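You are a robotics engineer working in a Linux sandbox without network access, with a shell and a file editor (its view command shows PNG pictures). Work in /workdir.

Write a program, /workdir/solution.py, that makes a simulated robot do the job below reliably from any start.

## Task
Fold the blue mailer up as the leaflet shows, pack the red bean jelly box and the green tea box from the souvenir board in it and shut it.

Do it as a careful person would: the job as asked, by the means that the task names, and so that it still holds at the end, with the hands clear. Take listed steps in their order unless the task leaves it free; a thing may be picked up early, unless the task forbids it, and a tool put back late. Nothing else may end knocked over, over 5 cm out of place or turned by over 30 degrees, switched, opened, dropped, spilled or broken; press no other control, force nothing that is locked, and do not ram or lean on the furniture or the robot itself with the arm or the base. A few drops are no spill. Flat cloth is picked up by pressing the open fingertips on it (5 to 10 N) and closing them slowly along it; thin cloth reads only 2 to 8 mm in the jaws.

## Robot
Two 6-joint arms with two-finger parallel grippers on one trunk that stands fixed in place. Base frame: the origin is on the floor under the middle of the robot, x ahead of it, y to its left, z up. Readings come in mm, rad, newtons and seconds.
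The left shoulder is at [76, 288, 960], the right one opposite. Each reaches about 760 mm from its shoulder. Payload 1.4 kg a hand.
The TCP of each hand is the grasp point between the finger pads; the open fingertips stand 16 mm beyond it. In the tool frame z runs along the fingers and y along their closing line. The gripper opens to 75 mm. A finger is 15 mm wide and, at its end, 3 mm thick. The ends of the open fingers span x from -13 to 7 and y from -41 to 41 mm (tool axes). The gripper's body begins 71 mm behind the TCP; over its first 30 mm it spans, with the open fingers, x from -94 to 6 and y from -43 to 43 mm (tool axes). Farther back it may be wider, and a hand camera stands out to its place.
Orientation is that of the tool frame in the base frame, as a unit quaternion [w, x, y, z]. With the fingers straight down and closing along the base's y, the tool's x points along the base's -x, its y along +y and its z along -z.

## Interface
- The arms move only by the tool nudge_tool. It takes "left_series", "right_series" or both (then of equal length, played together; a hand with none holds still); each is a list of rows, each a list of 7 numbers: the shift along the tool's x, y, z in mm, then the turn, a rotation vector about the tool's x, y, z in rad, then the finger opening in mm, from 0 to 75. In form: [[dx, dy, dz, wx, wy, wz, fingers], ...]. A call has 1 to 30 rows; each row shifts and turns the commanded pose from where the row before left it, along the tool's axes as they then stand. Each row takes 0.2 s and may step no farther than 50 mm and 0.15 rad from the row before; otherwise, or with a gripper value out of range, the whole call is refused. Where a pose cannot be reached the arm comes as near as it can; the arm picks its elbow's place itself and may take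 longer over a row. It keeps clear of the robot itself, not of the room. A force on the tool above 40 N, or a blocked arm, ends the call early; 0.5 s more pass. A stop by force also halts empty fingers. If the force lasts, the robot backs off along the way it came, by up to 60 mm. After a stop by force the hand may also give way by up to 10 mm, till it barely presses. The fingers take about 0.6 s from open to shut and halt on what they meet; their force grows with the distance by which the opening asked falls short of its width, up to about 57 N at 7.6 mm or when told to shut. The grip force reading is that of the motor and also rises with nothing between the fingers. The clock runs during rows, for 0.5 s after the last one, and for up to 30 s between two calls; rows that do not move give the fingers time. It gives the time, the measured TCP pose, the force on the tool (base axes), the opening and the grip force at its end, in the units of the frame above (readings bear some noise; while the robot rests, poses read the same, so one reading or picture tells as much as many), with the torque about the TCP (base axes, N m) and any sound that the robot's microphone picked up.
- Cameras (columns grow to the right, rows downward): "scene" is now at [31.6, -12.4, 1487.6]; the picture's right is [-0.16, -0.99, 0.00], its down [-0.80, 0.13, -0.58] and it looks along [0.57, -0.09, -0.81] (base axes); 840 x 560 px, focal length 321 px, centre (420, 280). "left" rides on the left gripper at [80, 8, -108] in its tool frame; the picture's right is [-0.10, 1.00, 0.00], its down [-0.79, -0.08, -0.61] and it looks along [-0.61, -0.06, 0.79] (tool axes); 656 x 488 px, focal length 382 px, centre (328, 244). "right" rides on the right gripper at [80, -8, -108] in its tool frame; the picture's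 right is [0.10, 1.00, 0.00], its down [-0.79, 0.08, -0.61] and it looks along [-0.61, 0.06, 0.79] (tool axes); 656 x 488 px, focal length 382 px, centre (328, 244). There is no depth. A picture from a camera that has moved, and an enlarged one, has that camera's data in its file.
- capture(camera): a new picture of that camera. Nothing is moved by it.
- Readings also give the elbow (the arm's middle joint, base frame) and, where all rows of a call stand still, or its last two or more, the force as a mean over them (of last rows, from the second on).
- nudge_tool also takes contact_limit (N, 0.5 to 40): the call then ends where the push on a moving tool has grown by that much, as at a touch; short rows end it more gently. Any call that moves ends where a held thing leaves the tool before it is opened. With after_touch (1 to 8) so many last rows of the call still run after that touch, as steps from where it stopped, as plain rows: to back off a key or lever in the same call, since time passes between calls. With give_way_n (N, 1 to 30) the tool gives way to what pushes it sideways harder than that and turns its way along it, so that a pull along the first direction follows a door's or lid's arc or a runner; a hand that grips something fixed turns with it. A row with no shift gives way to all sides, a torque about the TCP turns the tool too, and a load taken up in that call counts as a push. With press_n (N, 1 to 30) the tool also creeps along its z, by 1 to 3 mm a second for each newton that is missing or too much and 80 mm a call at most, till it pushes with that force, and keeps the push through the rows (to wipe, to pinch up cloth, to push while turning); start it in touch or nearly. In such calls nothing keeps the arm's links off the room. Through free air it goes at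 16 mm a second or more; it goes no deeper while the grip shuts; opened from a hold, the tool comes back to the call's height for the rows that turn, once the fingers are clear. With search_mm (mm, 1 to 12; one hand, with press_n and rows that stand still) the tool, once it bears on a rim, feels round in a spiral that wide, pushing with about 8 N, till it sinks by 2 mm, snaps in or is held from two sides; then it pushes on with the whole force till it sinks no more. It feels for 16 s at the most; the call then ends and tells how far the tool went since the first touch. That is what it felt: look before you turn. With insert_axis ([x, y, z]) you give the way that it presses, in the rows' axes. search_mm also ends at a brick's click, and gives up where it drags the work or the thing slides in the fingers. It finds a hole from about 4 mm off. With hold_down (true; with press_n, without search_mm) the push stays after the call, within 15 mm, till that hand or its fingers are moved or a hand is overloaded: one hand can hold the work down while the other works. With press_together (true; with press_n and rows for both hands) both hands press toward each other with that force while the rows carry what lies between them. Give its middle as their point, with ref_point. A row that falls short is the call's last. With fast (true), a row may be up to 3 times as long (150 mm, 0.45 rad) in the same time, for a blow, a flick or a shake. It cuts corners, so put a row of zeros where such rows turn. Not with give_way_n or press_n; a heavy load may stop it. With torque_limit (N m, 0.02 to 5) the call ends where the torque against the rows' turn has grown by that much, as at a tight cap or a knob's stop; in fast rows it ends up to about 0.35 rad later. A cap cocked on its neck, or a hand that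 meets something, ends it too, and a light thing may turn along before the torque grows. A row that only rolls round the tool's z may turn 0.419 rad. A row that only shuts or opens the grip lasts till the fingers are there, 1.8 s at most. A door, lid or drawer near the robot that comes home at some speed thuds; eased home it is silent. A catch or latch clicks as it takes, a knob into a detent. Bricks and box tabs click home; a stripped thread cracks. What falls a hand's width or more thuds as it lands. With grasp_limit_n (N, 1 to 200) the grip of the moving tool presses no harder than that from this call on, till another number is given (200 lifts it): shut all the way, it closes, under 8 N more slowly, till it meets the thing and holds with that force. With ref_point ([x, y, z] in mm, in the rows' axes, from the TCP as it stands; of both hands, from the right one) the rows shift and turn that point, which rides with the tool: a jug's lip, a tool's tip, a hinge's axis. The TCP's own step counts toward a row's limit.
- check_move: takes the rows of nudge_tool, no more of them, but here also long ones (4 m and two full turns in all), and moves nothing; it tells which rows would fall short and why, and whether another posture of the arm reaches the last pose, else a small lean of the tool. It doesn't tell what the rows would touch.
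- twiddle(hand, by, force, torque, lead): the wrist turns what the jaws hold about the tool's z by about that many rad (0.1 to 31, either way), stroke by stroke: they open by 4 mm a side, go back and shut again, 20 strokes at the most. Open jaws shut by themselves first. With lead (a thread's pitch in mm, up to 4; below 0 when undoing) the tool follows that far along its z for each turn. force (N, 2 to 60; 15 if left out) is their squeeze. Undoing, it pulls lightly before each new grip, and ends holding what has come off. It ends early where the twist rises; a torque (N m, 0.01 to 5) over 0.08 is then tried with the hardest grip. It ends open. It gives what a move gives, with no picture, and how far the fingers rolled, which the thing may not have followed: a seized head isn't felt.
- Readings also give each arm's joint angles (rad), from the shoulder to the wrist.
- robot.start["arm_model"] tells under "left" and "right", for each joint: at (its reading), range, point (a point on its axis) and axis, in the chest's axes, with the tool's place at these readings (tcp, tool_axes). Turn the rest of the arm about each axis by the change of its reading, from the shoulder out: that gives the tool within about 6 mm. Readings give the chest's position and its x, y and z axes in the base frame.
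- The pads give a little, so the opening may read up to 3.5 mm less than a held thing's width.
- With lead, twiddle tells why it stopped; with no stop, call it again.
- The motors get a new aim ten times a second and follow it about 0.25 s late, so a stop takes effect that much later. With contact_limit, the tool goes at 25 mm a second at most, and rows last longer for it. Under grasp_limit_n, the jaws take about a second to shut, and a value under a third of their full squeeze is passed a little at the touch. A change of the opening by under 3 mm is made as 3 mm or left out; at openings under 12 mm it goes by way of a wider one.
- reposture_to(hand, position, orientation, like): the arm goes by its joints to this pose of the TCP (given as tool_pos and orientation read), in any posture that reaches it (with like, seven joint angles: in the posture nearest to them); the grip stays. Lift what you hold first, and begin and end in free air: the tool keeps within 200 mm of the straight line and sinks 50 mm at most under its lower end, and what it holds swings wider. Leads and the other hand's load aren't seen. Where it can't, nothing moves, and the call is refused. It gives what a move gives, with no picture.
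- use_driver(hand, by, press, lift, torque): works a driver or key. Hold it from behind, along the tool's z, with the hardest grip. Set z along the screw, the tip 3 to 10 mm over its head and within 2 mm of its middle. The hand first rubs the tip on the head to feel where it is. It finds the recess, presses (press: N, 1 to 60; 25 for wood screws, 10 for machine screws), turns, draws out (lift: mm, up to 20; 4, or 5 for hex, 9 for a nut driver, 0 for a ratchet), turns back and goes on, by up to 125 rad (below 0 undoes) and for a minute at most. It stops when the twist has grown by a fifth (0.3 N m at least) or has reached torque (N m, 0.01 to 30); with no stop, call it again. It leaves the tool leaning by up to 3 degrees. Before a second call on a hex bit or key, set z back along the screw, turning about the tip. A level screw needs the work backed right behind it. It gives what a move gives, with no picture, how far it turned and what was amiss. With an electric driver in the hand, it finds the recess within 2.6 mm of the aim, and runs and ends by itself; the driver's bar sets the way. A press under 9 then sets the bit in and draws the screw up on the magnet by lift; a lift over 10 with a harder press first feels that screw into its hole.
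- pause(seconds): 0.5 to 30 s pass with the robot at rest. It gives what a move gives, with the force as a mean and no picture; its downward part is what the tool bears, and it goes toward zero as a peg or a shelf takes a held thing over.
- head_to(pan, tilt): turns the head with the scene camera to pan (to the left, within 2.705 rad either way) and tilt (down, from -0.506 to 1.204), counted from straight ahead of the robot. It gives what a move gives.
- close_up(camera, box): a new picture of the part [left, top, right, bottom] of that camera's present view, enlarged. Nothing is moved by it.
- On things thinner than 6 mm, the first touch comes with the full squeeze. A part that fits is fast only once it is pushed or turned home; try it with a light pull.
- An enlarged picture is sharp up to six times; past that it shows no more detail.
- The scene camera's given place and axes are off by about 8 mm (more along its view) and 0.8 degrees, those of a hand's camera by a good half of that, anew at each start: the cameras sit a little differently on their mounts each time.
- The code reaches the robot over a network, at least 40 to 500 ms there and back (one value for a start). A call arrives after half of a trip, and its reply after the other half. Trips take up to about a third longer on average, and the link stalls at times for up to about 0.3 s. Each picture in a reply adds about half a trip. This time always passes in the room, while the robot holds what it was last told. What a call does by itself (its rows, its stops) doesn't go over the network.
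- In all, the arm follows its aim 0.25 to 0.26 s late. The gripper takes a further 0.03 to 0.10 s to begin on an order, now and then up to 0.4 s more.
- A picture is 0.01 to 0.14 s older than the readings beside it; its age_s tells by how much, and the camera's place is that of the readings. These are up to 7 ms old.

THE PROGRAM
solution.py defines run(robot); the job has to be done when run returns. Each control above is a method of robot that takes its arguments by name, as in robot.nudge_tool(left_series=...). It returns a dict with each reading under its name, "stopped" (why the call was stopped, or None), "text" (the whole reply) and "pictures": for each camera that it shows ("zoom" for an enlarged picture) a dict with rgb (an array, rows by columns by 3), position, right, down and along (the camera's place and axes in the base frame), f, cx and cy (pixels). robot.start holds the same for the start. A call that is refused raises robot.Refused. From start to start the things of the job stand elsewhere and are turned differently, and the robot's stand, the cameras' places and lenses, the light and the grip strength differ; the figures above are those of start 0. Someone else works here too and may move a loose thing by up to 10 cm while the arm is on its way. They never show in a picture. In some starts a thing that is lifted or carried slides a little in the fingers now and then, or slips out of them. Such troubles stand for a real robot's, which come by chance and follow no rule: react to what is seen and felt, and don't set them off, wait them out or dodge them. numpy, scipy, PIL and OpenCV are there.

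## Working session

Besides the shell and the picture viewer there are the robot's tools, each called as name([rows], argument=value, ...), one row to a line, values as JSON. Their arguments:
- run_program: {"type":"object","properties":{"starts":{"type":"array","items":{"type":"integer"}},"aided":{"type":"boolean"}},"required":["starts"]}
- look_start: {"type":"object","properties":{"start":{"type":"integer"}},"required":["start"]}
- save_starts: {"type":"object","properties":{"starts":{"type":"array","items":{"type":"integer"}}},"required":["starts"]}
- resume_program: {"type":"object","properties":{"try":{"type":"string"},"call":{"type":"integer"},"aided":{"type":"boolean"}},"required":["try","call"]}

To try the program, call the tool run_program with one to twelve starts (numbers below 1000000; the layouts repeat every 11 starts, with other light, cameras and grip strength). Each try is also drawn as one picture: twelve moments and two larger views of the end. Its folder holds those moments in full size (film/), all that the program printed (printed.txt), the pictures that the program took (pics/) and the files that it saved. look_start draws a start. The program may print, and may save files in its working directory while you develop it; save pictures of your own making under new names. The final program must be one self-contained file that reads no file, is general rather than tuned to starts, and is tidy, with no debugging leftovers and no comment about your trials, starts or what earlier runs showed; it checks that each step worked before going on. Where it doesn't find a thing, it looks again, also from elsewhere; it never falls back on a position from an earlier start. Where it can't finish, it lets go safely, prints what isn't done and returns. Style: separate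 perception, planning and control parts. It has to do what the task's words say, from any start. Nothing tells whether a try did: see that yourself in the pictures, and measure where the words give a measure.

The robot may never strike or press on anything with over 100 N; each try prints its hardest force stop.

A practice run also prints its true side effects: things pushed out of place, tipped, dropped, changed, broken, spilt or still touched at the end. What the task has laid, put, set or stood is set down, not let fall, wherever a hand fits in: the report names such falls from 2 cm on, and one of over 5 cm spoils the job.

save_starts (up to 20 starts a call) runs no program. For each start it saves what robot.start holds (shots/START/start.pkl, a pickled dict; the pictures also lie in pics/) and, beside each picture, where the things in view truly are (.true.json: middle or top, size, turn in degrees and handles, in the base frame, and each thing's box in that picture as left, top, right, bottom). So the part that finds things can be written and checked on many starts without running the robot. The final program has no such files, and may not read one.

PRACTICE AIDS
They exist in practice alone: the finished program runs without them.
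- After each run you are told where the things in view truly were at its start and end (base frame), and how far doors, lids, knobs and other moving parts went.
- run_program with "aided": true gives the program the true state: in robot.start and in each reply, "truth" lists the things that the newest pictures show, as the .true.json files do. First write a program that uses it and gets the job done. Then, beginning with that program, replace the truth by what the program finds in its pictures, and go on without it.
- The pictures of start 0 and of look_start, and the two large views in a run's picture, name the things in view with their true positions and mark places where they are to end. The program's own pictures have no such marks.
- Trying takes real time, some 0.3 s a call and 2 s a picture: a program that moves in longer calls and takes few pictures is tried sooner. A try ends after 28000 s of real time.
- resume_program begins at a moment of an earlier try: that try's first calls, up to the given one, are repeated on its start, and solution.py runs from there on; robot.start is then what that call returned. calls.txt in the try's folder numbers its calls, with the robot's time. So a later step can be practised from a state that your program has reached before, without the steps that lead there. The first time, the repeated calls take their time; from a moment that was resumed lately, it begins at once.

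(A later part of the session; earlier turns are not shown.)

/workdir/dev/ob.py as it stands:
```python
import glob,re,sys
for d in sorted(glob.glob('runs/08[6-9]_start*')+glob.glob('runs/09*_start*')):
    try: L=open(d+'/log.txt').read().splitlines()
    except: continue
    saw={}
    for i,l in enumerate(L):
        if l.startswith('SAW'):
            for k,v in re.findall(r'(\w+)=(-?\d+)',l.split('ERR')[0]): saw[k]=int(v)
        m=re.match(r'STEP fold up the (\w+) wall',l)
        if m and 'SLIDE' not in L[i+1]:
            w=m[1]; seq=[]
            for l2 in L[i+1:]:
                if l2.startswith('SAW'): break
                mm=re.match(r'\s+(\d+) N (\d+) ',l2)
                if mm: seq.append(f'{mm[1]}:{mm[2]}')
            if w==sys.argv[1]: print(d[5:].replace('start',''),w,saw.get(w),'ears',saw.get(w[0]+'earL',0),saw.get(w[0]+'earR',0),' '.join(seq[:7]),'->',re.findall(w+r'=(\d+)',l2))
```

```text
truly, parts that move: blue mailer front wall turns from 90 (shut) to 0 (open) degrees: 0 at the start, -0.5 to 140.3 on the way, 89.3 at the end; blue mailer right front ear turns from 90 (shut) to 0 (open) degrees: -0 at the start, -8 to 152.8 on the way, 89.5 at the end; blue mailer left front ear turns from 90 (shut) to 0 (open) degrees: -0 at the start, -10.1 to 150.5 on the way, 89.5 at the end; blue mailer right outer wall turns from 90 (shut) to 0 (open) degrees: -0 at the start, -0.1 to 90.4 on the way, 89.6 at the end; blue mailer right wall top turns from 90 (shut) to 0 (open) degrees: 0 at the start, -0.2 to 99 on the way, 82.6 at the end; blue mailer left outer wall turns from 90 (shut) to 0 (open) degrees: -0 at the start, -4.4 to 90.4 on the way, 89.6 at the end; blue mailer right inner wall turns from 90 (shut) to 0 (open) degrees: 0 at the start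, 0 to 107.7 on the way, 96.7 at the end; blue mailer left wall top turns from 90 (shut) to 0 (open) degrees: 0 at the start, 0 to 97.9 on the way, 87.3 at the end
DONE rais-fearL ~ rais-front rais-tuck rais-front lift-lid flat-fearL fold-the fold-the ~ fold-bearL ~ fold-bearR fold-fearL fold-fearR rais-L set-back ~ roll-L ~ rais-R roll-R pack-red ! pack-red pack-green fold-wingL fold-wingR ~ bend-tuck tuck-lid shut-lid The mailer is folded up, packed and shut. cpu 124 wall 2557

start 85: the program ran to its end; ended at 1859 s after 899 calls; force stops 0; side effects: none; picture: runs/089_start85/film.png
truly, at the start (base frame, mm): blue mailer middle [451.0, 256.0, 744.0], turned -89.0 degrees; red bean jelly box middle [445.0, -147.0, 759.0], turned -98.0 degrees; blue mailer inside top [455.0, 256.0, 746.0], turned -89.0 degrees; green tea box middle [542.0, -160.0, 758.0], turned -98.0 degrees; blue mailer right front ear middle [365.0, 139.0, 744.0], turned to -0.0 degrees (shut 90.0, open 0.0); blue mailer front wall middle [362.0, 254.0, 744.0], turned to 0.0 degrees (shut 90.0, open 0.0); blue mailer right outer wall middle [453.0, 130.0, 744.0], turned to -0.0 degrees (shut 90.0, open 0.0); blue mailer right wall top middle [453.0, 94.0, 744.0], turned to 0.0 degrees (shut 90.0, open 0.0); blue mailer left front ear middle [361.0, 369.0, 744.0], turned to -0.0 degrees (shut 90.0, open 0.0); blue mailer right inner wall middle [454.0, 59.0, 744.0], turned to 0.0 degrees (shut 90.0, open 0.0); blue mailer left outer wall middle [449.0, 382.0, 744.0], turned to -0.0 degrees (shut 90.0, open 0.0); blue mailer right back ear middle [540.0, 142.0, 744.0], turned to 0.0 degrees (shut 90.0, open 0.0); blue mailer back wall middle [540.0, 257.0, 744.0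], turned to -0.0 degrees (shut 90.0, open 0.0); souvenir board middle [496.0, -153.0, 748.0], turned -98.0 degrees; blue mailer left wall top middle [448.0, 418.0, 744.0], turned to 0.0 degrees (shut 90.0, open 0.0); blue mailer left inner wall middle [448.0, 453.0, 744.0], turned to 0.0 degrees (shut 90.0, open 0.0)
truly, at the end (base frame, mm): blue mailer middle [448.0, 146.0, 744.0], turned -70.0 degrees; red bean jelly box middle [442.0, 174.0, 756.0], turned 28.0 degrees; blue mailer inside top [451.0, 147.0, 746.0], turned -70.0 degrees; green tea box middle [465.0, 118.0, 755.0], turned -162.0 degrees; blue mailer left wall top middle [416.0, 230.0, 809.0], turned to 90.4 degrees (shut 90.0, open 0.0); blue mailer left outer wall middle [415.0, 233.0, 777.0], turned to 89.6 degrees (shut 90.0, open 0.0); blue mailer left front ear middle [386.0, 219.0, 776.0], turned to 89.5 degrees (shut 90.0, open 0.0); blue mailer left inner wall middle [417.0, 227.0, 777.0], turned to 89.0 degrees (shut 90.0, open 0.0); blue mailer left lid wing middle [421.0, 221.0, 783.0], turned to 96.0 degrees (shut 90.0, open 0.0); blue mailer lid middle [448.0, 146.0, 807.0], turned to 91.3 degrees (shut 90.0, open 0.0); blue mailer front wall middle [394.0, 126.0, 776.0], turned to 89.3 degrees (shut 90.0, open 0.0); blue mailer tuck flap middle [397.0, 127.0, 775.0], turned to 88.3 degrees (shut 90.0, open 0.0); blue mailer back wall middle [500.0, 165.0, 777.0], turned to 91.1 degrees (shut 90.0, open 0.0)
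truly, parts that move: blue mailer right front ear turns from 90 (shut) to 0 (open) degrees: -0 at the start, -6.6 to 149.8 on the way, 89.5 at the end; blue mailer front wall turns from 90 (shut) to 0 (open) degrees: 0 at the start, -0.4 to 139.3 on the way, 89.3 at the end; blue mailer right outer wall turns from 90 (shut) to 0 (open) degrees: -0 at the start, -0.1 to 90.4 on the way, 89.6 at the end; blue mailer right wall top turns from 90 (shut) to 0 (open) degrees: 0 at the start, -0.2 to 98.7 on the way, 81.6 at the end; blue mailer left front ear turns from 90 (shut) to 0 (open) degrees: -0 at the start, -6.7 to 149.1 on the way, 89.5 at the end; blue mailer right inner wall turns from 90 (shut) to 0 (open) degrees: 0 at the start, 0 to 106.7 on the way, 97.7 at the end; blue mailer left outer wall turns from 90 (shut) to 0 (open) degrees: -0 at the start, -2.9 to 90.4 on the way, 89.6 at the end; blue mailer right back ear turns from 90 (shut) to 0 (open) degrees: 0 at the start, -29.3 to 145.8 on the way, 89.5 at the end
DONE rais-fearL ~ rais-front rais-tuck lift-lid flat-fearL ~ fold-the ~ fold-the ~ fold-bearL ~ fold-bearR fold-fearL fold-fearR rais-L set-back ~ ! roll-L ! ~ set-back roll-L rais-R roll-R pack-red ! HT pack-red ~ pack-green HT fold-wingL fold-wingR bend-tuck tuck-lid shut-lid The mailer is folded up, packed and shut. cpu 149 wall 2848

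start 96: the program ran to its end; ended at 1639 s after 942 calls; force stops 0; side effects: none; picture: runs/089_start96/film.png
truly, at the start (base frame, mm): blue mailer middle [451.0, 256.0, 744.0], turned -89.0 degrees; red bean jelly box middle [445.0, -147.0, 759.0], turned -98.0 degrees; blue mailer inside top [455.0, 256.0, 746.0], turned -89.0 degrees; green tea box middle [542.0, -160.0, 758.0], turned -98.0 degrees; blue mailer front wall middle [362.0, 254.0, 744.0], turned to 0.0 degrees (shut 90.0, open 0.0); blue mailer right front ear middle [365.0, 139.0, 744.0], turned to -0.0 degrees (shut 90.0, open 0.0); blue mailer right outer wall middle [453.0, 130.0, 744.0], turned to -0.0 degrees (shut 90.0, open 0.0); blue mailer left front ear middle [361.0, 369.0, 744.0], turned to -0.0 degrees (shut 90.0, open 0.0); blue mailer right wall top middle [453.0, 94.0, 744.0], turned to 0.0 degrees (shut 90.0, open 0.0); blue mailer right inner wall middle [454.0, 59.0, 744.0], turned to 0.0 degrees (shut 90.0, open 0.0); blue mailer left outer wall middle [449.0, 382.0, 744.0], turned to -0.0 degrees (shut 90.0, open 0.0); blue mailer back wall middle [540.0, 257.0, 744.0], turned to -0.0 degrees (shut 90.0, open 0.0); blue mailer right back ear middle [540.0, 142.0, 744.0], turned to 0.0 degrees (shut 90.0, open 0.0); blue mailer left wall top middle [448.0, 418.0, 744.0], turned to 0.0 degrees (shut 90.0, open 0.0); blue mailer left back ear middle [537.0, 372.0, 744.0], turned to 0.0 degrees (shut 90.0, open 0.0); blue mailer left inner wall middle [448.0, 453.0, 744.0], turned to 0.0 degrees (shut 90.0, open 0.0)
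truly, at the end (base frame, mm): blue mailer middle [476.0, 158.0, 744.0], turned -78.0 degrees; red bean jelly box middle [472.0, 188.0, 756.0], turned 20.0 degrees; green tea box middle [490.0, 127.0, 755.0], turned -171.0 degrees; blue mailer left wall top middle [458.0, 246.0, 809.0], turned to 85.5 degrees (shut 90.0, open 0.0); blue mailer left front ear middle [427.0, 240.0, 775.0], turned to 89.5 degrees (shut 90.0, open 0.0); blue mailer left outer wall middle [457.0, 250.0, 777.0], turned to 89.6 degrees (shut 90.0, open 0.0); blue mailer left inner wall middle [459.0, 243.0, 778.0], turned to 93.8 degrees (shut 90.0, open 0.0); blue mailer left lid wing middle [461.0, 235.0, 783.0], turned to 98.2 degrees (shut 90.0, open 0.0); blue mailer lid middle [476.0, 158.0, 807.0], turned to 91.5 degrees (shut 90.0, open 0.0); blue mailer front wall middle [420.0, 147.0, 776.0], turned to 89.5 degrees (shut 90.0, open 0.0); blue mailer tuck flap middle [423.0, 147.0, 775.0], turned to 88.1 degrees (shut 90.0, open 0.0)
truly, parts that move: blue mailer front wall turns from 90 (shut) to 0 (open) degrees: 0 at the start, -0.6 to 139.7 on the way, 89.5 at the end; blue mailer right front ear turns from 90 (shut) to 0 (open) degrees: -0 at the start, -6.8 to 150.3 on the way, 89.5 at the end; blue mailer right outer wall turns from 90 (shut) to 0 (open) degrees: -0 at the start, -0.1 to 90.4 on the way, 89.6 at the end; blue mailer left front ear turns from 90 (shut) to 0 (open) degrees: -0 at the start, -7.9 to 154.8 on the way, 89.5 at the end; blue mailer right wall top turns from 90 (shut) to 0 (open) degrees: 0 at the start, -0.2 to 98.5 on the way, 86.4 at the end; blue mailer right inner wall turns from 90 (shut) to 0 (open) degrees: 0 at the start, 0 to 108 on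 the way, 93 at the end; blue mailer left outer wall turns from 90 (shut) to 0 (open) degrees: -0 at the start, -2.8 to 90.4 on the way, 89.6 at the end; blue mailer back wall turns from 90 (shut) to 0 (open) degrees: -0 at the start, -0 to 151.4 on the way, 90.9 at the end
DONE rais-fearL ~ rais-front rais-tuck lift-lid flat-fearL ~ fold-the fold-the ~ fold-bearL ~ fold-bearR fold-fearL fold-fearR rais-L set-back roll-L rais-R roll-R HT pack-red ! pack-red HT ~ pack-green fold-wingL fold-wingR bend-tuck tuck-lid tuck-lid tuck-lid shut-lid The mailer is folded up, packed and shut. cpu 119 wall 2609

start 77: the program ran to its end; ended at 1509 s after 761 calls; force stops 0; side effects: none; picture: runs/089_start77/film.png
truly, at the start (base frame, mm): blue mailer middle [442.0, 122.0, 744.0], turned -74.0 degrees; red bean jelly box middle [491.0, -261.0, 760.0], turned -116.0 degrees; blue mailer inside top [446.0, 123.0, 746.0], turned -74.0 degrees; green tea box middle [579.0, -303.0, 759.0], turned -116.0 degrees; blue mailer front wall middle [357.0, 97.0, 744.0], turned to 0.0 degrees (shut 90.0, open 0.0); blue mailer left front ear middle [326.0, 208.0, 744.0], turned to -0.0 degrees (shut 90.0, open 0.0); blue mailer right front ear middle [390.0, -13.0, 744.0], turned to -0.0 degrees (shut 90.0, open 0.0); blue mailer left outer wall middle [407.0, 243.0, 744.0], turned to -0.0 degrees (shut 90.0, open 0.0); blue mailer right outer wall middle [477.0, 1.0, 744.0], turned to -0.0 degrees (shut 90.0, open 0.0); blue mailer left wall top middle [397.0, 277.0, 744.0], turned to 0.0 degrees (shut 90.0, open 0.0); blue mailer right wall top middle [487.0, -33.0, 744.0], turned to 0.0 degrees (shut 90.0, open 0.0); blue mailer back wall middle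 [528.0, 147.0, 744.0], turned to -0.0 degrees (shut 90.0, open 0.0); blue mailer left inner wall middle [387.0, 311.0, 744.0], turned to 0.0 degrees (shut 90.0, open 0.0); blue mailer right inner wall middle [497.0, -67.0, 744.0], turned to 0.0 degrees (shut 90.0, open 0.0); blue mailer left back ear middle [494.0, 257.0, 744.0], turned to 0.0 degrees (shut 90.0, open 0.0); blue mailer right back ear middle [558.0, 36.0, 744.0], turned to 0.0 degrees (shut 90.0, open 0.0)
truly, at the end (base frame, mm): blue mailer middle [438.0, 116.0, 744.0], turned -63.0 degrees; blue mailer inside top [442.0, 118.0, 746.0], turned -63.0 degrees; blue mailer left wall top middle [397.0, 196.0, 810.0], turned to 83.2 degrees (shut 90.0, open 0.0); blue mailer left outer wall middle [395.0, 199.0, 777.0], turned to 89.6 degrees (shut 90.0, open 0.0); blue mailer left back ear middle [425.0, 210.0, 775.0], turned to 89.5 degrees (shut 90.0, open 0.0); blue mailer left inner wall middle [399.0, 193.0, 778.0], turned to 96.1 degrees (shut 90.0, open 0.0); blue mailer left front ear middle [369.0, 181.0, 776.0], turned to 89.5 degrees (shut 90.0, open 0.0); blue mailer left lid wing middle [404.0, 186.0, 783.0], turned to 98.8 degrees (shut 90.0, open 0.0); souvenir board middle [537.0, -283.0, 748.0], turned -116.0 degrees; blue mailer lid middle [439.0, 116.0, 807.0], turned to 91.5 degrees (shut 90.0, open 0.0)
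truly, parts that move: blue mailer front wall turns from 90 (shut) to 0 (open) degrees: 0 at the start, 0 to 144.8 on the way, 89.5 at the end; blue mailer left front ear turns from 90 (shut) to 0 (open) degrees: -0 at the start, -19 to 149.2 on the way, 89.5 at the end; blue mailer right front ear turns from 90 (shut) to 0 (open) degrees: -0 at the start, -19 to 155.6 on the way, 89.5 at the end; blue mailer left outer wall turns from 90 (shut) to 0 (open) degrees: -0 at the start, -0 to 90.4 on the way, 89.6 at the end; blue mailer right outer wall turns from 90 (shut) to 0 (open) degrees: -0 at the start, -0 to 90.4 on the way, 89.6 at the end; blue mailer left wall top turns from 90 (shut) to 0 (open) degrees: 0 at the start, -0.1 to 97.8 on the way, 83.2 at the end; blue mailer right wall top turns from 90 (shut) to 0 (open) degrees: 0 at the start, -0.3 to 98.6 on the way, 88.3 at the end; blue mailer back wall turns from 90 (shut) to 0 (open) degrees: -0 at the start, -0 to 148.4 on the way, 90.9 at the end
DONE rais-front rais-front ~ rais-tuck ~ lift-lid fold-the fold-the ~ ! ~ fold-bearL fold-bearR fold-fearL fold-fearR rais-L set-back roll-L rais-R roll-R pack-red pack-green fold-wingL fold-wingR bend-tuck ~ tuck-lid shut-lid shut-lid The mailer is folded up, packed and shut. cpu 122 wall 2401

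start 78: the program ran to its end; ended at 1446 s after 703 calls; force stops 0; side effects: none; picture: runs/089_start78/film.png
truly, at the start (base frame, mm): blue mailer middle [415.0, 178.0, 748.0], turned -67.0 degrees; red bean jelly box middle [588.0, -74.0, 762.0], turned -170.0 degrees; blue mailer inside top [418.0, 179.0, 749.0], turned -67.0 degrees; green tea box middle [604.0, -161.0, 762.0], turned -170.0 degrees; blue mailer left outer wall middle [365.0, 294.0, 748.0], turned to -0.0 degrees (shut 90.0, open 0.0); blue mailer left front ear middle [289.0, 249.0, 748.0], turned to -0.0 degrees (shut 90.0, open 0.0); blue mailer left wall top middle [351.0, 326.0, 748.0], turned to 0.0 degrees (shut 90.0, open 0.0); blue mailer front wall middle [333.0, 143.0, 748.0], turned to 0.0 degrees (shut 90.0, open 0.0); blue mailer left inner wall middle [337.0, 359.0, 748.0], turned to 0.0 degrees (shut 90.0, open 0.0); blue mailer left back ear middle [450.0, 318.0, 748.0], turned to 0.0 degrees (shut 90.0, open 0.0); blue mailer back wall middle [497.0, 213.0, 748.0], turned to -0.0 degrees (shut 90.0, open 0.0); blue mailer right front ear middle [380.0, 38.0, 748.0], turned to -0.0 degrees (shut 90.0, open 0.0); blue mailer left lid wing middle [535.0, 345.0, 748.0], turned to 0.0 degrees (shut 90.0, open 0.0); blue mailer right outer wall middle [465.0, 62.0, 748.0], turned to -0.0 degrees (shut 90.0, open 0.0); blue mailer lid middle [577.0, 248.0, 748.0], turned to -0.0 degrees (shut 90.0, open 0.0); blue mailer right back ear middle [541.0, 107.0, 748.0], turned to 0.0 degrees (shut 90.0, open 0.0)
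truly, at the end (base frame, mm): blue mailer middle [431.0, 122.0, 748.0], turned -91.0 degrees; red bean jelly box middle [435.0, 95.0, 759.0], turned 179.0 degrees; blue mailer inside top [435.0, 122.0, 749.0], turned -91.0 degrees; green tea box middle [435.0, 150.0, 759.0], turned 180.0 degrees; blue mailer left wall top middle [432.0, 212.0, 813.0], turned to 83.7 degrees (shut 90.0, open 0.0); blue mailer left front ear middle [400.0, 213.0, 779.0], turned to 89.5 degrees (shut 90.0, open 0.0); blue mailer left outer wall middle [432.0, 216.0, 781.0], turned to 89.6 degrees (shut 90.0, open 0.0); blue mailer left inner wall middle [432.0, 209.0, 782.0], turned to 95.7 degrees (shut 90.0, open 0.0); blue mailer left lid wing middle [433.0, 201.0, 787.0], turned to 98.4 degrees (shut 90.0, open 0.0); blue mailer front wall middle [374.0, 123.0, 780.0], turned to 89.4 degrees (shut 90.0, open 0.0); blue mailer tuck flap middle [377.0, 123.0, 779.0], turned to 88.2 degrees (shut 90.0, open 0.0); blue mailer lid middle [431.0, 122.0, 811.0], turned to 91.4 degrees (shut 90.0, open 0.0)
truly, parts that move: blue mailer left outer wall turns from 90 (shut) to 0 (open) degrees: -0 at the start, -0 to 90.4 on the way, 89.6 at the end; blue mailer left front ear turns from 90 (shut) to 0 (open) degrees: -0 at the start, -5.6 to 152.5 on the way, 89.5 at the end; blue mailer left wall top turns from 90 (shut) to 0 (open) degrees: 0 at the start, 0 to 98 on the way, 83.7 at the end; blue mailer front wall turns from 90 (shut) to 0 (open) degrees: 0 at the start, 0 to 138.7 on the way, 89.4 at the end; blue mailer left inner wall turns from 90 (shut) to 0 (open) degrees: 0 at the start, 0 to 110.6 on the way, 95.7 at the end; blue mailer left back ear turns from 90 (shut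) to 0 (open) degrees: 0 at the start, -27.8 to 152.1 on the way, 89.5 at the end; blue mailer back wall turns from 90 (shut) to 0 (open) degrees: -0 at the start, -0 to 147.9 on the way, 91 at the end; blue mailer right front ear turns from 90 (shut) to 0 (open) degrees: -0 at the start, -5.6 to 155.8 on the way, 89.5 at the end
DONE rais-front rais-front ~ rais-tuck lift-lid fold-the fold-the ~ fold-bearL fold-bearR fold-fearL fold-fearR rais-L set-back roll-L rais-R roll-R HT pack-red HT pack-green fold-wingL fold-wingR bend-tuck tuck-lid shut-lid The mailer is folded up, packed and shut. cpu 101 wall 2325

start 79: the program ran to its end; ended at 1428 s after 733 calls; force stops 0; side effects: none; picture: runs/089_start79/film.png
truly, at the start (base frame, mm): blue mailer middle [422.0, 282.0, 746.0], turned -55.0 degrees; red bean jelly box middle [566.0, -69.0, 761.0], turned 166.0 degrees; blue mailer inside top [426.0, 284.0, 748.0], turned -55.0 degrees; green tea box middle [542.0, -168.0, 762.0], turned 166.0 degrees; blue mailer front wall middle [350.0, 231.0, 746.0], turned to 0.0 degrees (shut 90.0, open 0.0); blue mailer left front ear middle [284.0, 326.0, 746.0], turned to -0.0 degrees (shut 90.0, open 0.0); blue mailer left outer wall middle [350.0, 385.0, 746.0], turned to -0.0 degrees (shut 90.0, open 0.0); blue mailer right front ear middle [417.0, 138.0, 746.0], turned to -0.0 degrees (shut 90.0, open 0.0); blue mailer left wall top middle [329.0, 414.0, 746.0], turned to 0.0 degrees (shut 90.0, open 0.0); blue mailer left inner wall middle [309.0, 443.0, 746.0], turned to 0.0 degrees (shut 90.0, open 0.0); blue mailer right outer wall middle [495.0, 179.0, 746.0], turned to -0.0 degrees (shut 90.0, open 0.0); blue mailer back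 wall middle [495.0, 333.0, 746.0], turned to -0.0 degrees (shut 90.0, open 0.0); blue mailer left back ear middle [428.0, 427.0, 746.0], turned to 0.0 degrees (shut 90.0, open 0.0); blue mailer right wall top middle [515.0, 150.0, 746.0], turned to 0.0 degrees (shut 90.0, open 0.0); blue mailer right back ear middle [560.0, 238.0, 746.0], turned to 0.0 degrees (shut 90.0, open 0.0); blue mailer right inner wall middle [536.0, 121.0, 746.0], turned to 0.0 degrees (shut 90.0, open 0.0)
truly, at the end (base frame, mm): blue mailer middle [382.0, 113.0, 746.0], turned -90.0 degrees; red bean jelly box middle [389.0, 143.0, 757.0], turned -170.0 degrees; blue mailer inside top [386.0, 113.0, 748.0], turned -90.0 degrees; green tea box middle [387.0, 83.0, 759.0], turned 175.0 degrees; blue mailer left wall top middle [381.0, 203.0, 812.0], turned to 85.5 degrees (shut 90.0, open 0.0); blue mailer left front ear middle [349.0, 202.0, 778.0], turned to 89.5 degrees (shut 90.0, open 0.0); blue mailer left outer wall middle [381.0, 206.0, 779.0], turned to 89.6 degrees (shut 90.0, open 0.0); blue mailer left inner wall middle [381.0, 199.0, 780.0], turned to 93.9 degrees (shut 90.0, open 0.0); blue mailer left lid wing middle [383.0, 191.0, 785.0], turned to 98.1 degrees (shut 90.0, open 0.0); blue mailer lid middle [382.0, 113.0, 809.0], turned to 91.4 degrees (shut 90.0, open 0.0); blue mailer front wall middle [325.0, 112.0, 779.0], turned to 89.3 degrees (shut 90.0, open 0.0); blue mailer tuck flap middle [328.0, 112.0, 778.0], turned to 88.2 degrees (shut 90.0, open 0.0)
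truly, parts that move: blue mailer front wall turns from 90 (shut) to 0 (open) degrees: 0 at the start, 0 to 139 on the way, 89.3 at the end; blue mailer left front ear turns from 90 (shut) to 0 (open) degrees: -0 at the start, -6 to 149.3 on the way, 89.5 at the end; blue mailer left outer wall turns from 90 (shut) to 0 (open) degrees: -0 at the start, -0 to 90.4 on the way, 89.6 at the end; blue mailer right front ear turns from 90 (shut) to 0 (open) degrees: -0 at the start, -6 to 147.7 on the way, 89.5 at the end; blue mailer left wall top turns from 90 (shut) to 0 (open) degrees: 0 at the start, -0.1 to 98.6 on the way, 85.5 at the end; blue mailer left inner wall turns from 90 (shut) to 0 (open) degrees: 0 at the start, -0.1 to 103.5 on the way, 93.9 at the end; blue mailer right outer wall turns from 90 (shut) to 0 (open) degrees: -0 at the start, -0.1 to 90.4 on the way, 89.6 at the end; blue mailer back wall turns from 90 (shut) to 0 (open) degrees: -0 at the start, -0.5 to 152.4 on the way, 91 at the end
DONE rais-front rais-front ~ rais-tuck lift-lid fold-the fold-the ~ fold-bearL fold-bearR fold-fearL fold-fearR rais-L set-back roll-L rais-R roll-R pack-red HF pack-green HT fold-wingL fold-wingR bend-tuck tuck-lid shut-lid The mailer is folded up, packed and shut. cpu 105 wall 2226

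start 80: the program ran to its end; ended at 1260 s after 703 calls; force stops 0; side effects: none; picture: runs/089_start80/film.png
truly, at the start (base frame, mm): blue mailer middle [460.0, 40.0, 743.0], turned -128.0 degrees; red bean jelly box middle [440.0, -352.0, 758.0], turned -147.0 degrees; blue mailer inside top [463.0, 37.0, 744.0], turned -128.0 degrees; green tea box middle [492.0, -430.0, 757.0], turned -147.0 degrees; blue mailer left front ear middle [462.0, 184.0, 743.0], turned to -0.0 degrees (shut 90.0, open 0.0); souvenir board middle [467.0, -393.0, 746.0], turned -147.0 degrees; blue mailer front wall middle [390.0, 94.0, 743.0], turned to 0.0 degrees (shut 90.0, open 0.0); blue mailer left inner wall middle [582.0, 195.0, 743.0], turned to 0.0 degrees (shut 90.0, open 0.0); blue mailer left wall top middle [560.0, 167.0, 743.0], turned to 0.0 degrees (shut 90.0, open 0.0); blue mailer left outer wall middle [538.0, 139.0, 743.0], turned to -0.0 degrees (shut 90.0, open 0.0)
truly, at the end (base frame, mm): blue mailer middle [443.0, 85.0, 743.0], turned -63.0 degrees; blue mailer inside top [447.0, 87.0, 744.0], turned -63.0 degrees; souvenir board middle [467.0, -393.0, 746.0], turned -147.0 degrees; blue mailer left wall top middle [403.0, 166.0, 808.0], turned to 91.2 degrees (shut 90.0, open 0.0); blue mailer left outer wall middle [402.0, 169.0, 775.0], turned to 89.6 degrees (shut 90.0, open 0.0); blue mailer left back ear middle [431.0, 180.0, 773.0], turned to 89.5 degrees (shut 90.0, open 0.0); blue mailer left inner wall middle [405.0, 163.0, 776.0], turned to 88.1 degrees (shut 90.0, open 0.0); blue mailer left front ear middle [375.0, 152.0, 774.0], turned to 89.5 degrees (shut 90.0, open 0.0); blue mailer left lid wing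 middle [409.0, 156.0, 782.0], turned to 99.0 degrees (shut 90.0, open 0.0)
truly, parts that move: blue mailer left front ear turns from 90 (shut) to 0 (open) degrees: -0 at the start, -7.1 to 153.5 on the way, 89.5 at the end; blue mailer front wall turns from 90 (shut) to 0 (open) degrees: 0 at the start, 0 to 139.9 on the way, 89.2 at the end; blue mailer left inner wall turns from 90 (shut) to 0 (open) degrees: 0 at the start, 0 to 109.6 on the way, 88.1 at the end; blue mailer left wall top turns from 90 (shut) to 0 (open) degrees: 0 at the start, 0 to 98.4 on the way, 91.2 at the end; blue mailer left outer wall turns from 90 (shut) to 0 (open) degrees: -0 at the start, -0.1 to 90.4 on the way, 89.6 at the end; blue mailer left back ear turns from 90 (shut) to 0 (open) degrees: 0 at the start, -31.7 to 146.3 on the way, 89.5 at the end; blue mailer right front ear turns from 90 (shut) to 0 (open) degrees: -0 at the start, -7.1 to 145 on the way, 89.5 at the end; blue mailer back wall turns from 90 (shut) to 0 (open) degrees: -0 at the start, -0.1 to 149.1 on the way, 91.2 at the end
DONE rais-front ~ rais-tuck lift-lid fold-the fold-the ~ fold-bearL fold-bearR fold-fearL fold-fearR rais-L set-back roll-L rais-R roll-R pack-red pack-green fold-wingL fold-wingR bend-tuck ~ tuck-lid shut-lid The mailer is folded up, packed and shut. cpu 98 wall 2038

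start 81: the program ran to its end; ended at 1556 s after 720 calls; force stops 0; side effects: none; picture: runs/089_start81/film.png
truly, at the start (base frame, mm): blue mailer middle [455.0, -51.0, 736.0], turned -117.0 degrees; red bean jelly box middle [440.0, -319.0, 751.0], turned -151.0 degrees; blue mailer inside top [458.0, -53.0, 738.0], turned -117.0 degrees; green tea box middle [486.0, -404.0, 750.0], turned -151.0 degrees; blue mailer front wall middle [376.0, -11.0, 736.0], turned to 0.0 degrees (shut 90.0, open 0.0); blue mailer right front ear middle [324.0, -113.0, 736.0], turned to -0.0 degrees (shut 90.0, open 0.0); blue mailer left front ear middle [429.0, 91.0, 736.0], turned to -0.0 degrees (shut 90.0, open 0.0); blue mailer right outer wall middle [397.0, -163.0, 736.0], turned to -0.0 degrees (shut 90.0, open 0.0); blue mailer left outer wall middle [512.0, 61.0, 736.0], turned to -0.0 degrees (shut 90.0, open 0.0); blue mailer right wall top middle [381.0, -195.0, 736.0], turned to 0.0 degrees (shut 90.0, open 0.0); blue mailer left wall top middle [529.0, 93.0, 736.0], turned to 0.0 degrees (shut 90.0, open 0.0); blue mailer right inner wall middle [365.0, -226.0, 736.0], turned to 0.0 degrees (shut 90.0, open 0.0); blue mailer left inner wall middle [545.0, 124.0, 736.0], turned to 0.0 degrees (shut 90.0, open 0.0); blue mailer back wall middle [534.0, -92.0, 736.0], turned to -0.0 degrees (shut 90.0, open 0.0); blue mailer right back ear middle [481.0, -193.0, 736.0], turned to 0.0 degrees (shut 90.0, open 0.0); blue mailer left back ear middle [585.0, 11.0, 736.0], turned to 0.0 degrees (shut 90.0, open 0.0)
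truly, at the end (base frame, mm): blue mailer middle [443.0, 116.0, 736.0], turned -62.0 degrees; souvenir board middle [464.0, -364.0, 740.0], turned -151.0 degrees; blue mailer left wall top middle [400.0, 195.0, 801.0], turned to 86.2 degrees (shut 90.0, open 0.0); blue mailer left outer wall middle [399.0, 198.0, 769.0], turned to 89.6 degrees (shut 90.0, open 0.0); blue mailer left inner wall middle [402.0, 192.0, 770.0], turned to 93.1 degrees (shut 90.0, open 0.0); blue mailer left front ear middle [372.0, 180.0, 768.0], turned to 89.5 degrees (shut 90.0, open 0.0); blue mailer left lid wing middle [407.0, 186.0, 775.0], turned to 98.5 degrees (shut 90.0, open 0.0)
truly, parts that move: blue mailer front wall turns from 90 (shut) to 0 (open) degrees: 0 at the start, 0 to 139.9 on the way, 89.3 at the end; blue mailer right front ear turns from 90 (shut) to 0 (open) degrees: -0 at the start, -7.1 to 152 on the way, 89.5 at the end; blue mailer left front ear turns from 90 (shut) to 0 (open) degrees: -0 at the start, -7.1 to 153.5 on the way, 89.5 at the end; blue mailer right outer wall turns from 90 (shut) to 0 (open) degrees: -0 at the start, -0.1 to 90.4 on the way, 89.6 at the end; blue mailer left outer wall turns from 90 (shut) to 0 (open) degrees: -0 at the start, -0 to 90.4 on the way, 89.6 at the end; blue mailer right wall top turns from 90 (shut) to 0 (open) degrees: 0 at the start, -0.1 to 98.7 on the way, 80.5 at the end; blue mailer left wall top turns from 90 (shut) to 0 (open) degrees: 0 at the start, 0 to 97.9 on the way, 86.2 at the end; blue mailer right inner wall turns from 90 (shut) to 0 (open) degrees: 0 at the start, 0 to 107.8 on the way, 98.8 at the end
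DONE rais-front ~ rais-tuck lift-lid ! fold-the fold-the fold-bearL ~ fold-bearR fold-fearL fold-fearR rais-L ~ set-back roll-L rais-R roll-R HT pack-red HT pack-green fold-wingL fold-wingR bend-tuck ~ tuck-lid shut-lid The mailer is folded up, packed and shut. cpu 100 wall 2443

start 82: the program ran to its end; ended at 1695 s after 722 calls; force stops 0; side effects: none; picture: runs/089_start82/film.png
truly, at the start (base frame, mm): blue mailer middle [441.0, 222.0, 742.0], turned -67.0 degrees; red bean jelly box middle [571.0, -101.0, 756.0], turned -116.0 degrees; blue mailer inside top [444.0, 224.0, 744.0], turned -67.0 degrees; green tea box middle [663.0, -146.0, 756.0], turned -116.0 degrees; blue mailer left inner wall middle [362.0, 403.0, 742.0], turned to 0.0 degrees (shut 90.0, open 0.0); blue mailer left wall top middle [376.0, 371.0, 742.0], turned to 0.0 degrees (shut 90.0, open 0.0); blue mailer left outer wall middle [390.0, 338.0, 742.0], turned to -0.0 degrees (shut 90.0, open 0.0); blue mailer left front ear middle [314.0, 293.0, 742.0], turned to -0.0 degrees (shut 90.0, open 0.0); blue mailer left back ear middle [475.0, 363.0, 742.0], turned to 0.0 degrees (shut 90.0, open 0.0); blue mailer left lid wing middle [560.0, 390.0, 742.0], turned to 0.0 degrees (shut 90.0, open 0.0); blue mailer front wall middle [359.0, 187.0, 742.0], turned to 0.0 degrees (shut 90.0, open 0.0); blue mailer back wall middle [522.0, 258.0, 742.0], turned to -0.0 degrees (shut 90.0, open 0.0)
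truly, at the end (base frame, mm): blue mailer middle [412.0, 80.0, 742.0], turned -92.0 degrees; red bean jelly box middle [420.0, 111.0, 753.0], turned 177.0 degrees; blue mailer inside top [416.0, 80.0, 744.0], turned -92.0 degrees; green tea box middle [419.0, 52.0, 753.0], turned 177.0 degrees; blue mailer left wall top middle [415.0, 170.0, 807.0], turned to 84.6 degrees (shut 90.0, open 0.0); blue mailer left front ear middle [383.0, 171.0, 774.0], turned to 89.5 degrees (shut 90.0, open 0.0); blue mailer left outer wall middle [415.0, 174.0, 775.0], turned to 89.6 degrees (shut 90.0, open 0.0); blue mailer left inner wall middle [415.0, 167.0, 776.0], turned to 94.7 degrees (shut 90.0, open 0.0); blue mailer left lid wing middle [416.0, 159.0, 781.0], turned to 97.2 degrees (shut 90.0, open 0.0)
truly, parts that move: blue mailer left inner wall turns from 90 (shut) to 0 (open) degrees: 0 at the start, 0 to 106.1 on the way, 94.7 at the end; blue mailer left wall top turns from 90 (shut) to 0 (open) degrees: 0 at the start, -0.1 to 98.3 on the way, 84.6 at the end; blue mailer left outer wall turns from 90 (shut) to 0 (open) degrees: -0 at the start, -0 to 90.4 on the way, 89.6 at the end; blue mailer left front ear turns from 90 (shut) to 0 (open) degrees: -0 at the start, -5 to 150.9 on the way, 89.5 at the end; blue mailer left back ear turns from 90 (shut) to 0 (open) degrees: 0 at the start, -26.6 to 147.8 on the way, 89.5 at the end; blue mailer left lid wing turns from 90 (shut) to 0 (open) degrees: 0 at the start, 0 to 163.3 on the way, 97.2 at the end; blue mailer front wall turns from 90 (shut) to 0 (open) degrees: 0 at the start, 0 to 138.3 on the way, 89.3 at the end; blue mailer back wall turns from 90 (shut) to 0 (open) degrees: -0 at the start, -0.2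 to 147.2 on the way, 91.1 at the end
DONE rais-front rais-front ~ rais-tuck ~ lift-lid fold-the fold-the ~ fold-bearL fold-bearR fold-fearL fold-fearR rais-L set-back roll-L rais-R roll-R pack-red HF pack-green HT fold-wingL fold-wingR bend-tuck tuck-lid shut-lid The mailer is folded up, packed and shut. cpu 115 wall 2566

start 94: the program ran to its end; ended at 1507 s after 786 calls; force stops 0; side effects: none; picture: runs/089_start94/film.png
truly, at the start (base frame, mm): blue mailer middle [471.0, 229.0, 750.0], turned 52.0 degrees; red bean jelly box middle [443.0, -77.0, 765.0], turned -144.0 degrees; blue mailer inside top [468.0, 231.0, 751.0], turned 52.0 degrees; green tea box middle [496.0, -149.0, 764.0], turned -144.0 degrees; blue mailer left back ear middle [331.0, 192.0, 750.0], turned to 0.0 degrees (shut 90.0, open 0.0); blue mailer left lid wing middle [267.0, 255.0, 750.0], turned to 0.0 degrees (shut 90.0, open 0.0); blue mailer back wall middle [401.0, 284.0, 750.0], turned to -0.0 degrees (shut 90.0, open 0.0); blue mailer left outer wall middle [393.0, 130.0, 750.0], turned to -0.0 degrees (shut 90.0, open 0.0); blue mailer left wall top middle [371.0, 101.0, 750.0], turned to 0.0 degrees (shut 90.0, open 0.0); blue mailer lid middle [332.0, 338.0, 750.0], turned to -0.0 degrees (shut 90.0, open 0.0); blue mailer left inner wall middle [349.0, 74.0, 750.0], turned to 0.0 degrees (shut 90.0, open 0.0); blue mailer tuck flap middle [267.0, 390.0, 750.0], turned to -0.0 degrees (shut 90.0, open 0.0); blue mailer left front ear middle [469.0, 84.0, 750.0], turned to -0.0 degrees (shut 90.0, open 0.0); blue mailer right back ear middle [473.0, 373.0, 750.0], turned to 0.0 degrees (shut 90.0, open 0.0); blue mailer front wall middle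 [541.0, 174.0, 750.0], turned to 0.0 degrees (shut 90.0, open 0.0); blue mailer right lid wing middle [398.0, 421.0, 750.0], turned to 0.0 degrees (shut 90.0, open 0.0)
truly, at the end (base frame, mm): blue mailer middle [409.0, 120.0, 750.0], turned -63.0 degrees; red bean jelly box middle [426.0, 98.0, 762.0], turned -158.0 degrees; blue mailer inside top [412.0, 122.0, 751.0], turned -63.0 degrees; green tea box middle [400.0, 149.0, 761.0], turned -152.0 degrees; blue mailer left wall top middle [367.0, 200.0, 815.0], turned to 85.9 degrees (shut 90.0, open 0.0); blue mailer left outer wall middle [365.0, 203.0, 783.0], turned to 89.6 degrees (shut 90.0, open 0.0); blue mailer left inner wall middle [369.0, 197.0, 784.0], turned to 93.5 degrees (shut 90.0, open 0.0); blue mailer left lid wing middle [374.0, 190.0, 789.0], turned to 100.0 degrees (shut 90.0, open 0.0); blue mailer left front ear middle [339.0, 185.0, 781.0], turned to 89.5 degrees (shut 90.0, open 0.0); blue mailer lid middle [409.0, 120.0, 813.0], turned to 91.4 degrees (shut 90.0, open 0.0); blue mailer back wall middle [458.0, 146.0, 783.0], turned to 91.0 degrees (shut 90.0, open 0.0); blue mailer tuck flap middle [361.0, 95.0, 781.0], turned to 88.2 degrees (shut 90.0, open 0.0); blue mailer front wall middle [358.0, 94.0, 782.0], turned to 89.4 degrees (shut 90.0, open 0.0)
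truly, parts that move: blue mailer left back ear turns from 90 (shut) to 0 (open) degrees: 0 at the start, -40.7 to 142.7 on the way, 89.5 at the end; blue mailer left lid wing turns from 90 (shut) to 0 (open) degrees: 0 at the start, 0 to 168.5 on the way, 100 at the end; blue mailer back wall turns from 90 (shut) to 0 (open) degrees: -0 at the start, -0.2 to 151.3 on the way, 91 at the end; blue mailer left outer wall turns from 90 (shut) to 0 (open) degrees: -0 at the start, -0 to 90.4 on the way, 89.6 at the end; blue mailer left wall top turns from 90 (shut) to 0 (open) degrees: 0 at the start, -0.1 to 97.9 on the way, 85.9 at the end; blue mailer lid turns from 90 (shut) to 0 (open) degrees: -0 at the start, -39.8 to 91.4 on the way, 91.4 at the end; blue mailer left inner wall turns from 90 (shut) to 0 (open) degrees: 0 at the start, -0.1 to 109 on the way, 93.5 at the end; blue mailer tuck flap turns from 90 (shut) to 0 (open) degrees: -0 at the start, -9.2 to 115.2 on the way, 88.2 at the end
DONE rais-front rais-tuck ~ ! ~ lift-lid fold-the ~ fold-the ~ fold-bearL ~ fold-bearR fold-fearL fold-fearR rais-L set-back ~ roll-L rais-R roll-R pack-red HT ~ pack-green HT fold-wingL fold-wingR bend-tuck tuck-lid shut-lid The mailer is folded up, packed and shut. cpu 137 wall 2388
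```

```bash
cd /workdir; grep -h -A1 "HANDLOOK" runs/089_start*/log.txt | grep GOOD | cut -c1-140; grep "PRINT Trying" runs/089_start*/log.txt | cut -c10-210
```

```text
GOOD red (array([416.3, 152. ]), 4, array([78.9, 31.5, 20.8])) err [ 3.  -0.2  0. ]
GOOD gre (array([420.7, 207.1]), 1, array([59.9, 41.5, 20.7])) err [10.1  1.  -1. ]
GOOD red (array([404.9, -77.8]), 69, array([81.4, 33.1, 20.9])) err [ 0.7  0.7 -1. ]
GOOD gre (array([ 492.1, -117.5]), 68, array([75.7, 42.1, 21. ])) err [-0.   1.2 -1. ]
GOOD red (array([594.4, -66.6]), 11, array([85.7, 33.9, 20.9])) err [-0.5  1.5  0.5]
GOOD gre (array([ 611.4, -152.5]), 11, array([78.4, 43.6, 21.1])) err [-0.8  2.4  0.5]
GOOD red None err None
GOOD gre (array([384.5,  88.8]), -4, array([82.1, 43.5, 21.2])) err [-0.3  0.3 -0.5]
GOOD red (array([ 451.9, -317.2]), 29, array([81.9, 33.1, 20.9])) err [2.1 0.1 0. ]
GOOD gre (array([ 500.4, -401.5]), 29, array([69.8, 39.5, 20.8])) err [4.4 0.6 0. ]
GOOD red None err None
GOOD gre (array([400.9,  71.1]), 0, array([79. , 42.4, 21.1])) err [-0.5  1.8  0. ]
GOOD red (array([ 452.8, -144.7]), 82, array([88.8, 35.4, 21.1])) err [ 1.8 -0.  -0.5]
GOOD gre (array([460.7, 119.6]), 22, array([70.4, 40. , 20.8])) err [-0.4  0.2  0. ]
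GOOD red (array([409.3, 195.1]), 164, array([72.4, 31.7, 20.7])) err [ 5.2 -2.3  0. ]
GOOD gre (array([392.6, 146.5]), 31, array([76. , 39.7, 20.9])) err [ 1.8 -1.7  0. ]
GOOD red (array([ 451.9, -142.9]), 83, array([88.6, 35.3, 21.1])) err [ 0.5  1.  -0.5]
GOOD gre (array([ 550.2, -155.7]), 82, array([70.2, 39.5, 20.8])) err [1.7 1.  0. ]
start117/log.txt:PRINT Trying to fold up the front wall: no way was found
start128/log.txt:PRINT Trying to pack the red bean jelly box: the box is not where it was seen
start77/log.txt:PRINT Trying to fold in the ear bearL: the flap is not between the fingers
start81/log.txt:PRINT Trying to lift the lid: left hand out of reach, approached as far as the arm can: row 23 (row 23: the arm would meet the other arm; short by 6.0 mm and 0.017 rad)
start85/log.txt:PRINT Trying to roll the side wall L: the flap is not between the fingers
start85/log.txt:PRINT Trying to roll the side wall L: the flap is not between the fingers
start85/log.txt:PRINT Trying to pack the red bean jelly box: the box is not where it was seen
start94/log.txt:PRINT Trying to lift the lid: the flap is not between the fingers
start96/log.txt:PRINT Trying to pack the red bean jelly box: the box is not where it was seen
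```

```bash
cd /workdir && for s in 79 82; do echo == $s; grep -E "STEP pack|GOOD|HANDLOOK|STEP fold in the lid" runs/089_start$s/log.txt | cut -c1-150; done; python dev/ob.py front | grep ^089 | cut -c1-60; grep -h "overbend" runs/089_start{106,117,128,85,96}/log.txt | awk '{printf "%s:%s ", $2,$4} END {print ""}' | sed 's/8N:0/\n/g' | cut -c1-110
```

```text
== 79
GOOD red (array([570.5, -61.8]), -13, array([84.2, 34.3, 21. ])) err [-0.3  0.5 -1. ]
GOOD gre (array([ 548. , -161.7]), -13, array([79.6, 44.5, 21.3])) err [ 0.5 -0.3 -0.5]
GOOD red (array([570.5, -61.8]), -13, array([84.2, 34.3, 20.9])) err [-0.3  0.5 -1. ]
GOOD gre (array([ 548. , -161.7]), -13, array([79.6, 44.5, 21.3])) err [ 0.5 -0.3 -0.5]
STEP pack the red bean jelly box: right 7.0 7.0 #511 t=989
HANDLOOK
GOOD red None err None
GOOD gre (array([ 548. , -161.7]), -13, array([79.6, 44.5, 21.3])) err [ 0.5 -0.3 -0.5]
STEP pack the green tea box: right 4.1 4.1 #563 t=1091
GOOD red (array([386.6, 147. ]), 10, array([84.9, 34.8, 21. ])) err [-0.8 -0.6  0. ]
HANDLOOK
GOOD gre (array([384.5,  88.8]), -4, array([82.1, 43.5, 21.2])) err [-0.3  0.3 -0.5]
STEP fold in the lid's wingL: left 2.8 2.8 #597 t=1156
STEP fold in the lid's wingR: right 2.1 2.1 #626 t=1211
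== 82
GOOD red (array([570.7, -87.1]), 65, array([87.3, 34.5, 20.8])) err [-0.9  0.1  0. ]
GOOD gre (array([ 664.4, -131.4]), 64, array([77.5, 40.2, 20.6])) err [-0.2 -1.1  0. ]
GOOD red (array([570.7, -87.1]), 65, array([87.3, 34.5, 20.8])) err [-0.9  0.1  0. ]
GOOD gre (array([ 664. , -131.2]), 64, array([77.6, 40.3, 20.6])) err [-0.5 -1.   0. ]
STEP pack the red bean jelly box: right 3.7 3.7 #503 t=1163
HANDLOOK
GOOD red None err None
GOOD gre (array([ 664. , -131.2]), 64, array([77.6, 40.4, 20.6])) err [-0.6 -0.9  0. ]
STEP pack the green tea box: right 4.8 4.8 #551 t=1284
GOOD red (array([399.6, 126.9]), 1, array([84.9, 35.2, 21. ])) err [ 0.4 -0.4  0. ]
HANDLOOK
GOOD gre (array([400.9,  71.1]), 0, array([79. , 42.4, 21.1])) err [-0.5  1.8  0. ]
STEP fold in the lid's wingL: left 2.7 2.7 #586 t=1366
STEP fold in the lid's wingR: right 2.1 2.1 #613 t=1428
089_106 front 28 ears 13 -3  -> ['79']
089_117 front 15 ears 13 -3  -> []
089_117 front 20 ears 13 -3  -> ['80']
089_128 front 20 ears 12 -3  -> ['81']
089_77 front 33 ears 0 -3  -> ['73']
089_78 front 28 ears 0 -3  -> ['79']
089_79 front 24 ears 0 -3  -> ['78']
089_80 front 37 ears 0 0  -> ['78']
089_81 front 17 ears 0 0  -> ['78']
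089_82 front 32 ears 0 0  -> ['79']
089_85 front 20 ears 10 -3  -> ['80']
089_94 front 35 ears 0 0  -> ['80']
089_96 front 20 ears 9 0  -> ['79']

 10N:129 13N:132 16N:137 18N:142 19N:145 19N:146 19N:146 19N:146 18N:148 
 10N:139 13N:141 16N:143 17N:146 16N:148 15N:148 14N:148 
 10N:130 13N:131 16N:137 18N:144 19N:145 18N:148 16N:149 15N:148 14N:147 
 10N:139 13N:142 16N:142 18N:145 18N:147 15N:149 12N:150 9N:150 
 10N:127 13N:130 16N:138 18N:140 19N:144 19N:146 19N:146 19N:146 19N:146 
 10N:139 13N:141 16N:143 18N:145 17N:147 16N:148 14N:149 12N:149 
 10N:132 13N:135 16N:143 18N:145 17N:148 16N:148 15N:148 14N:148 
 10N:139 13N:141 16N:143 16N:146 15N:149 13N:149 12N:148 
 10N:137 13N:143 15N:145 15N:147 15N:147 14N:148 14N:148 
 10N:137 13N:139 16N:142 18N:144 18N:147 17N:148 16N:148 15N:148 
```

```bash
cd /workdir && ls src && cat src/[1-8]*.py > solution.py && python -m py_compile solution.py && wc solution.py && python dev/lint.py | tail -20; grep -n -i -E "truth|open\(|imwrite|np\.save|pickle|start [0-9]|trial|earlier run|debug|TODO|aided" solution.py | head -30
```

```text
10_geometry.py
20_mailer.py
30_arm.py
40_vision.py
42_scene.py
43_goods.py
44_tracker.py
46_eyes.py
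50_room.py
55_planner.py
60_body.py
62_hands.py
66_skills.py
80_job.py
  2546  16078 132151 solution.py
unused run
unused local hand_card links
unused local pierced links
unused local hand_solid links
undefined top self
2546 lines 0 triple blanks ['-\nclass Arm', '-\nclass Picture', ')\ndef hand_field', ')\ndef hand_skin', '-\nclass Drive', ')\nclass Skills']
```

```bash
cd /workdir && sed -n 1,60p solution.py && grep -n "print(" solution.py
```

```text
"""Folds the blue mailer up, packs the red bean jelly box and the green tea box in it, and shuts it.

The arms and the scene camera are first calibrated on the flat blank. From then on the robot looks at the mailer,
does the first thing that is not yet as the leaflet shows, and looks again: front and back wall up, ears in, side
walls up and rolled until they click, boxes in, the lid's wings and tuck flap in, lid shut.

Parts: geometry, models of the mailer and the arms, perception, planning, control, and the job.
"""
import math
import re
from collections import Counter, namedtuple
from contextlib import suppress
from functools import lru_cache
from itertools import product

import cv2
import numpy as np
from scipy.spatial import cKDTree
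from scipy.spatial.transform import Rotation

# ---------------------------------------------------------------------------
# Geometry (millimetres; angles in degrees unless they are joint angles)
# ---------------------------------------------------------------------------
X, Y, Z = np.eye(3)
HANDS = ("left", "right")
OTHER = dict(zip(HANDS, HANDS[::-1]))


class Trouble(Exception):
    """A step cannot be done."""


def unit(v):
    v = np.asarray(v, float)
    return v / math.sqrt(v @ v)


def cross(a, b):
    return np.array([a[1] * b[2] - a[2] * b[1], a[2] * b[0] - a[0] * b[2], a[0] * b[1] - a[1] * b[0]])


def from_rotvec(v):
    return cv2.Rodrigues(np.asarray(v, float))[0]


def to_rotvec(R):
    return Rotation.from_matrix(R).as_rotvec()


def turn(axis, degrees):
    return from_rotvec(unit(axis) * math.radians(degrees))


def turns(axis, degrees):
    return Rotation.from_rotvec(np.outer(degrees, axis), degrees=True).as_matrix()


def axes_from(z, x=None, y=None):
    """Axes with the given z whose x (or y) is nearest to the given direction."""
    z = unit(z)
2518:                print(f"Trying to {step.what}: {trouble}")
2538:                print(f"Trying to survey the flat mailer: {trouble}")
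2542:        print("The mailer is folded up, packed and shut.")
2546:        print(f"Gave up ({trouble}): {job.undone()}.")
```

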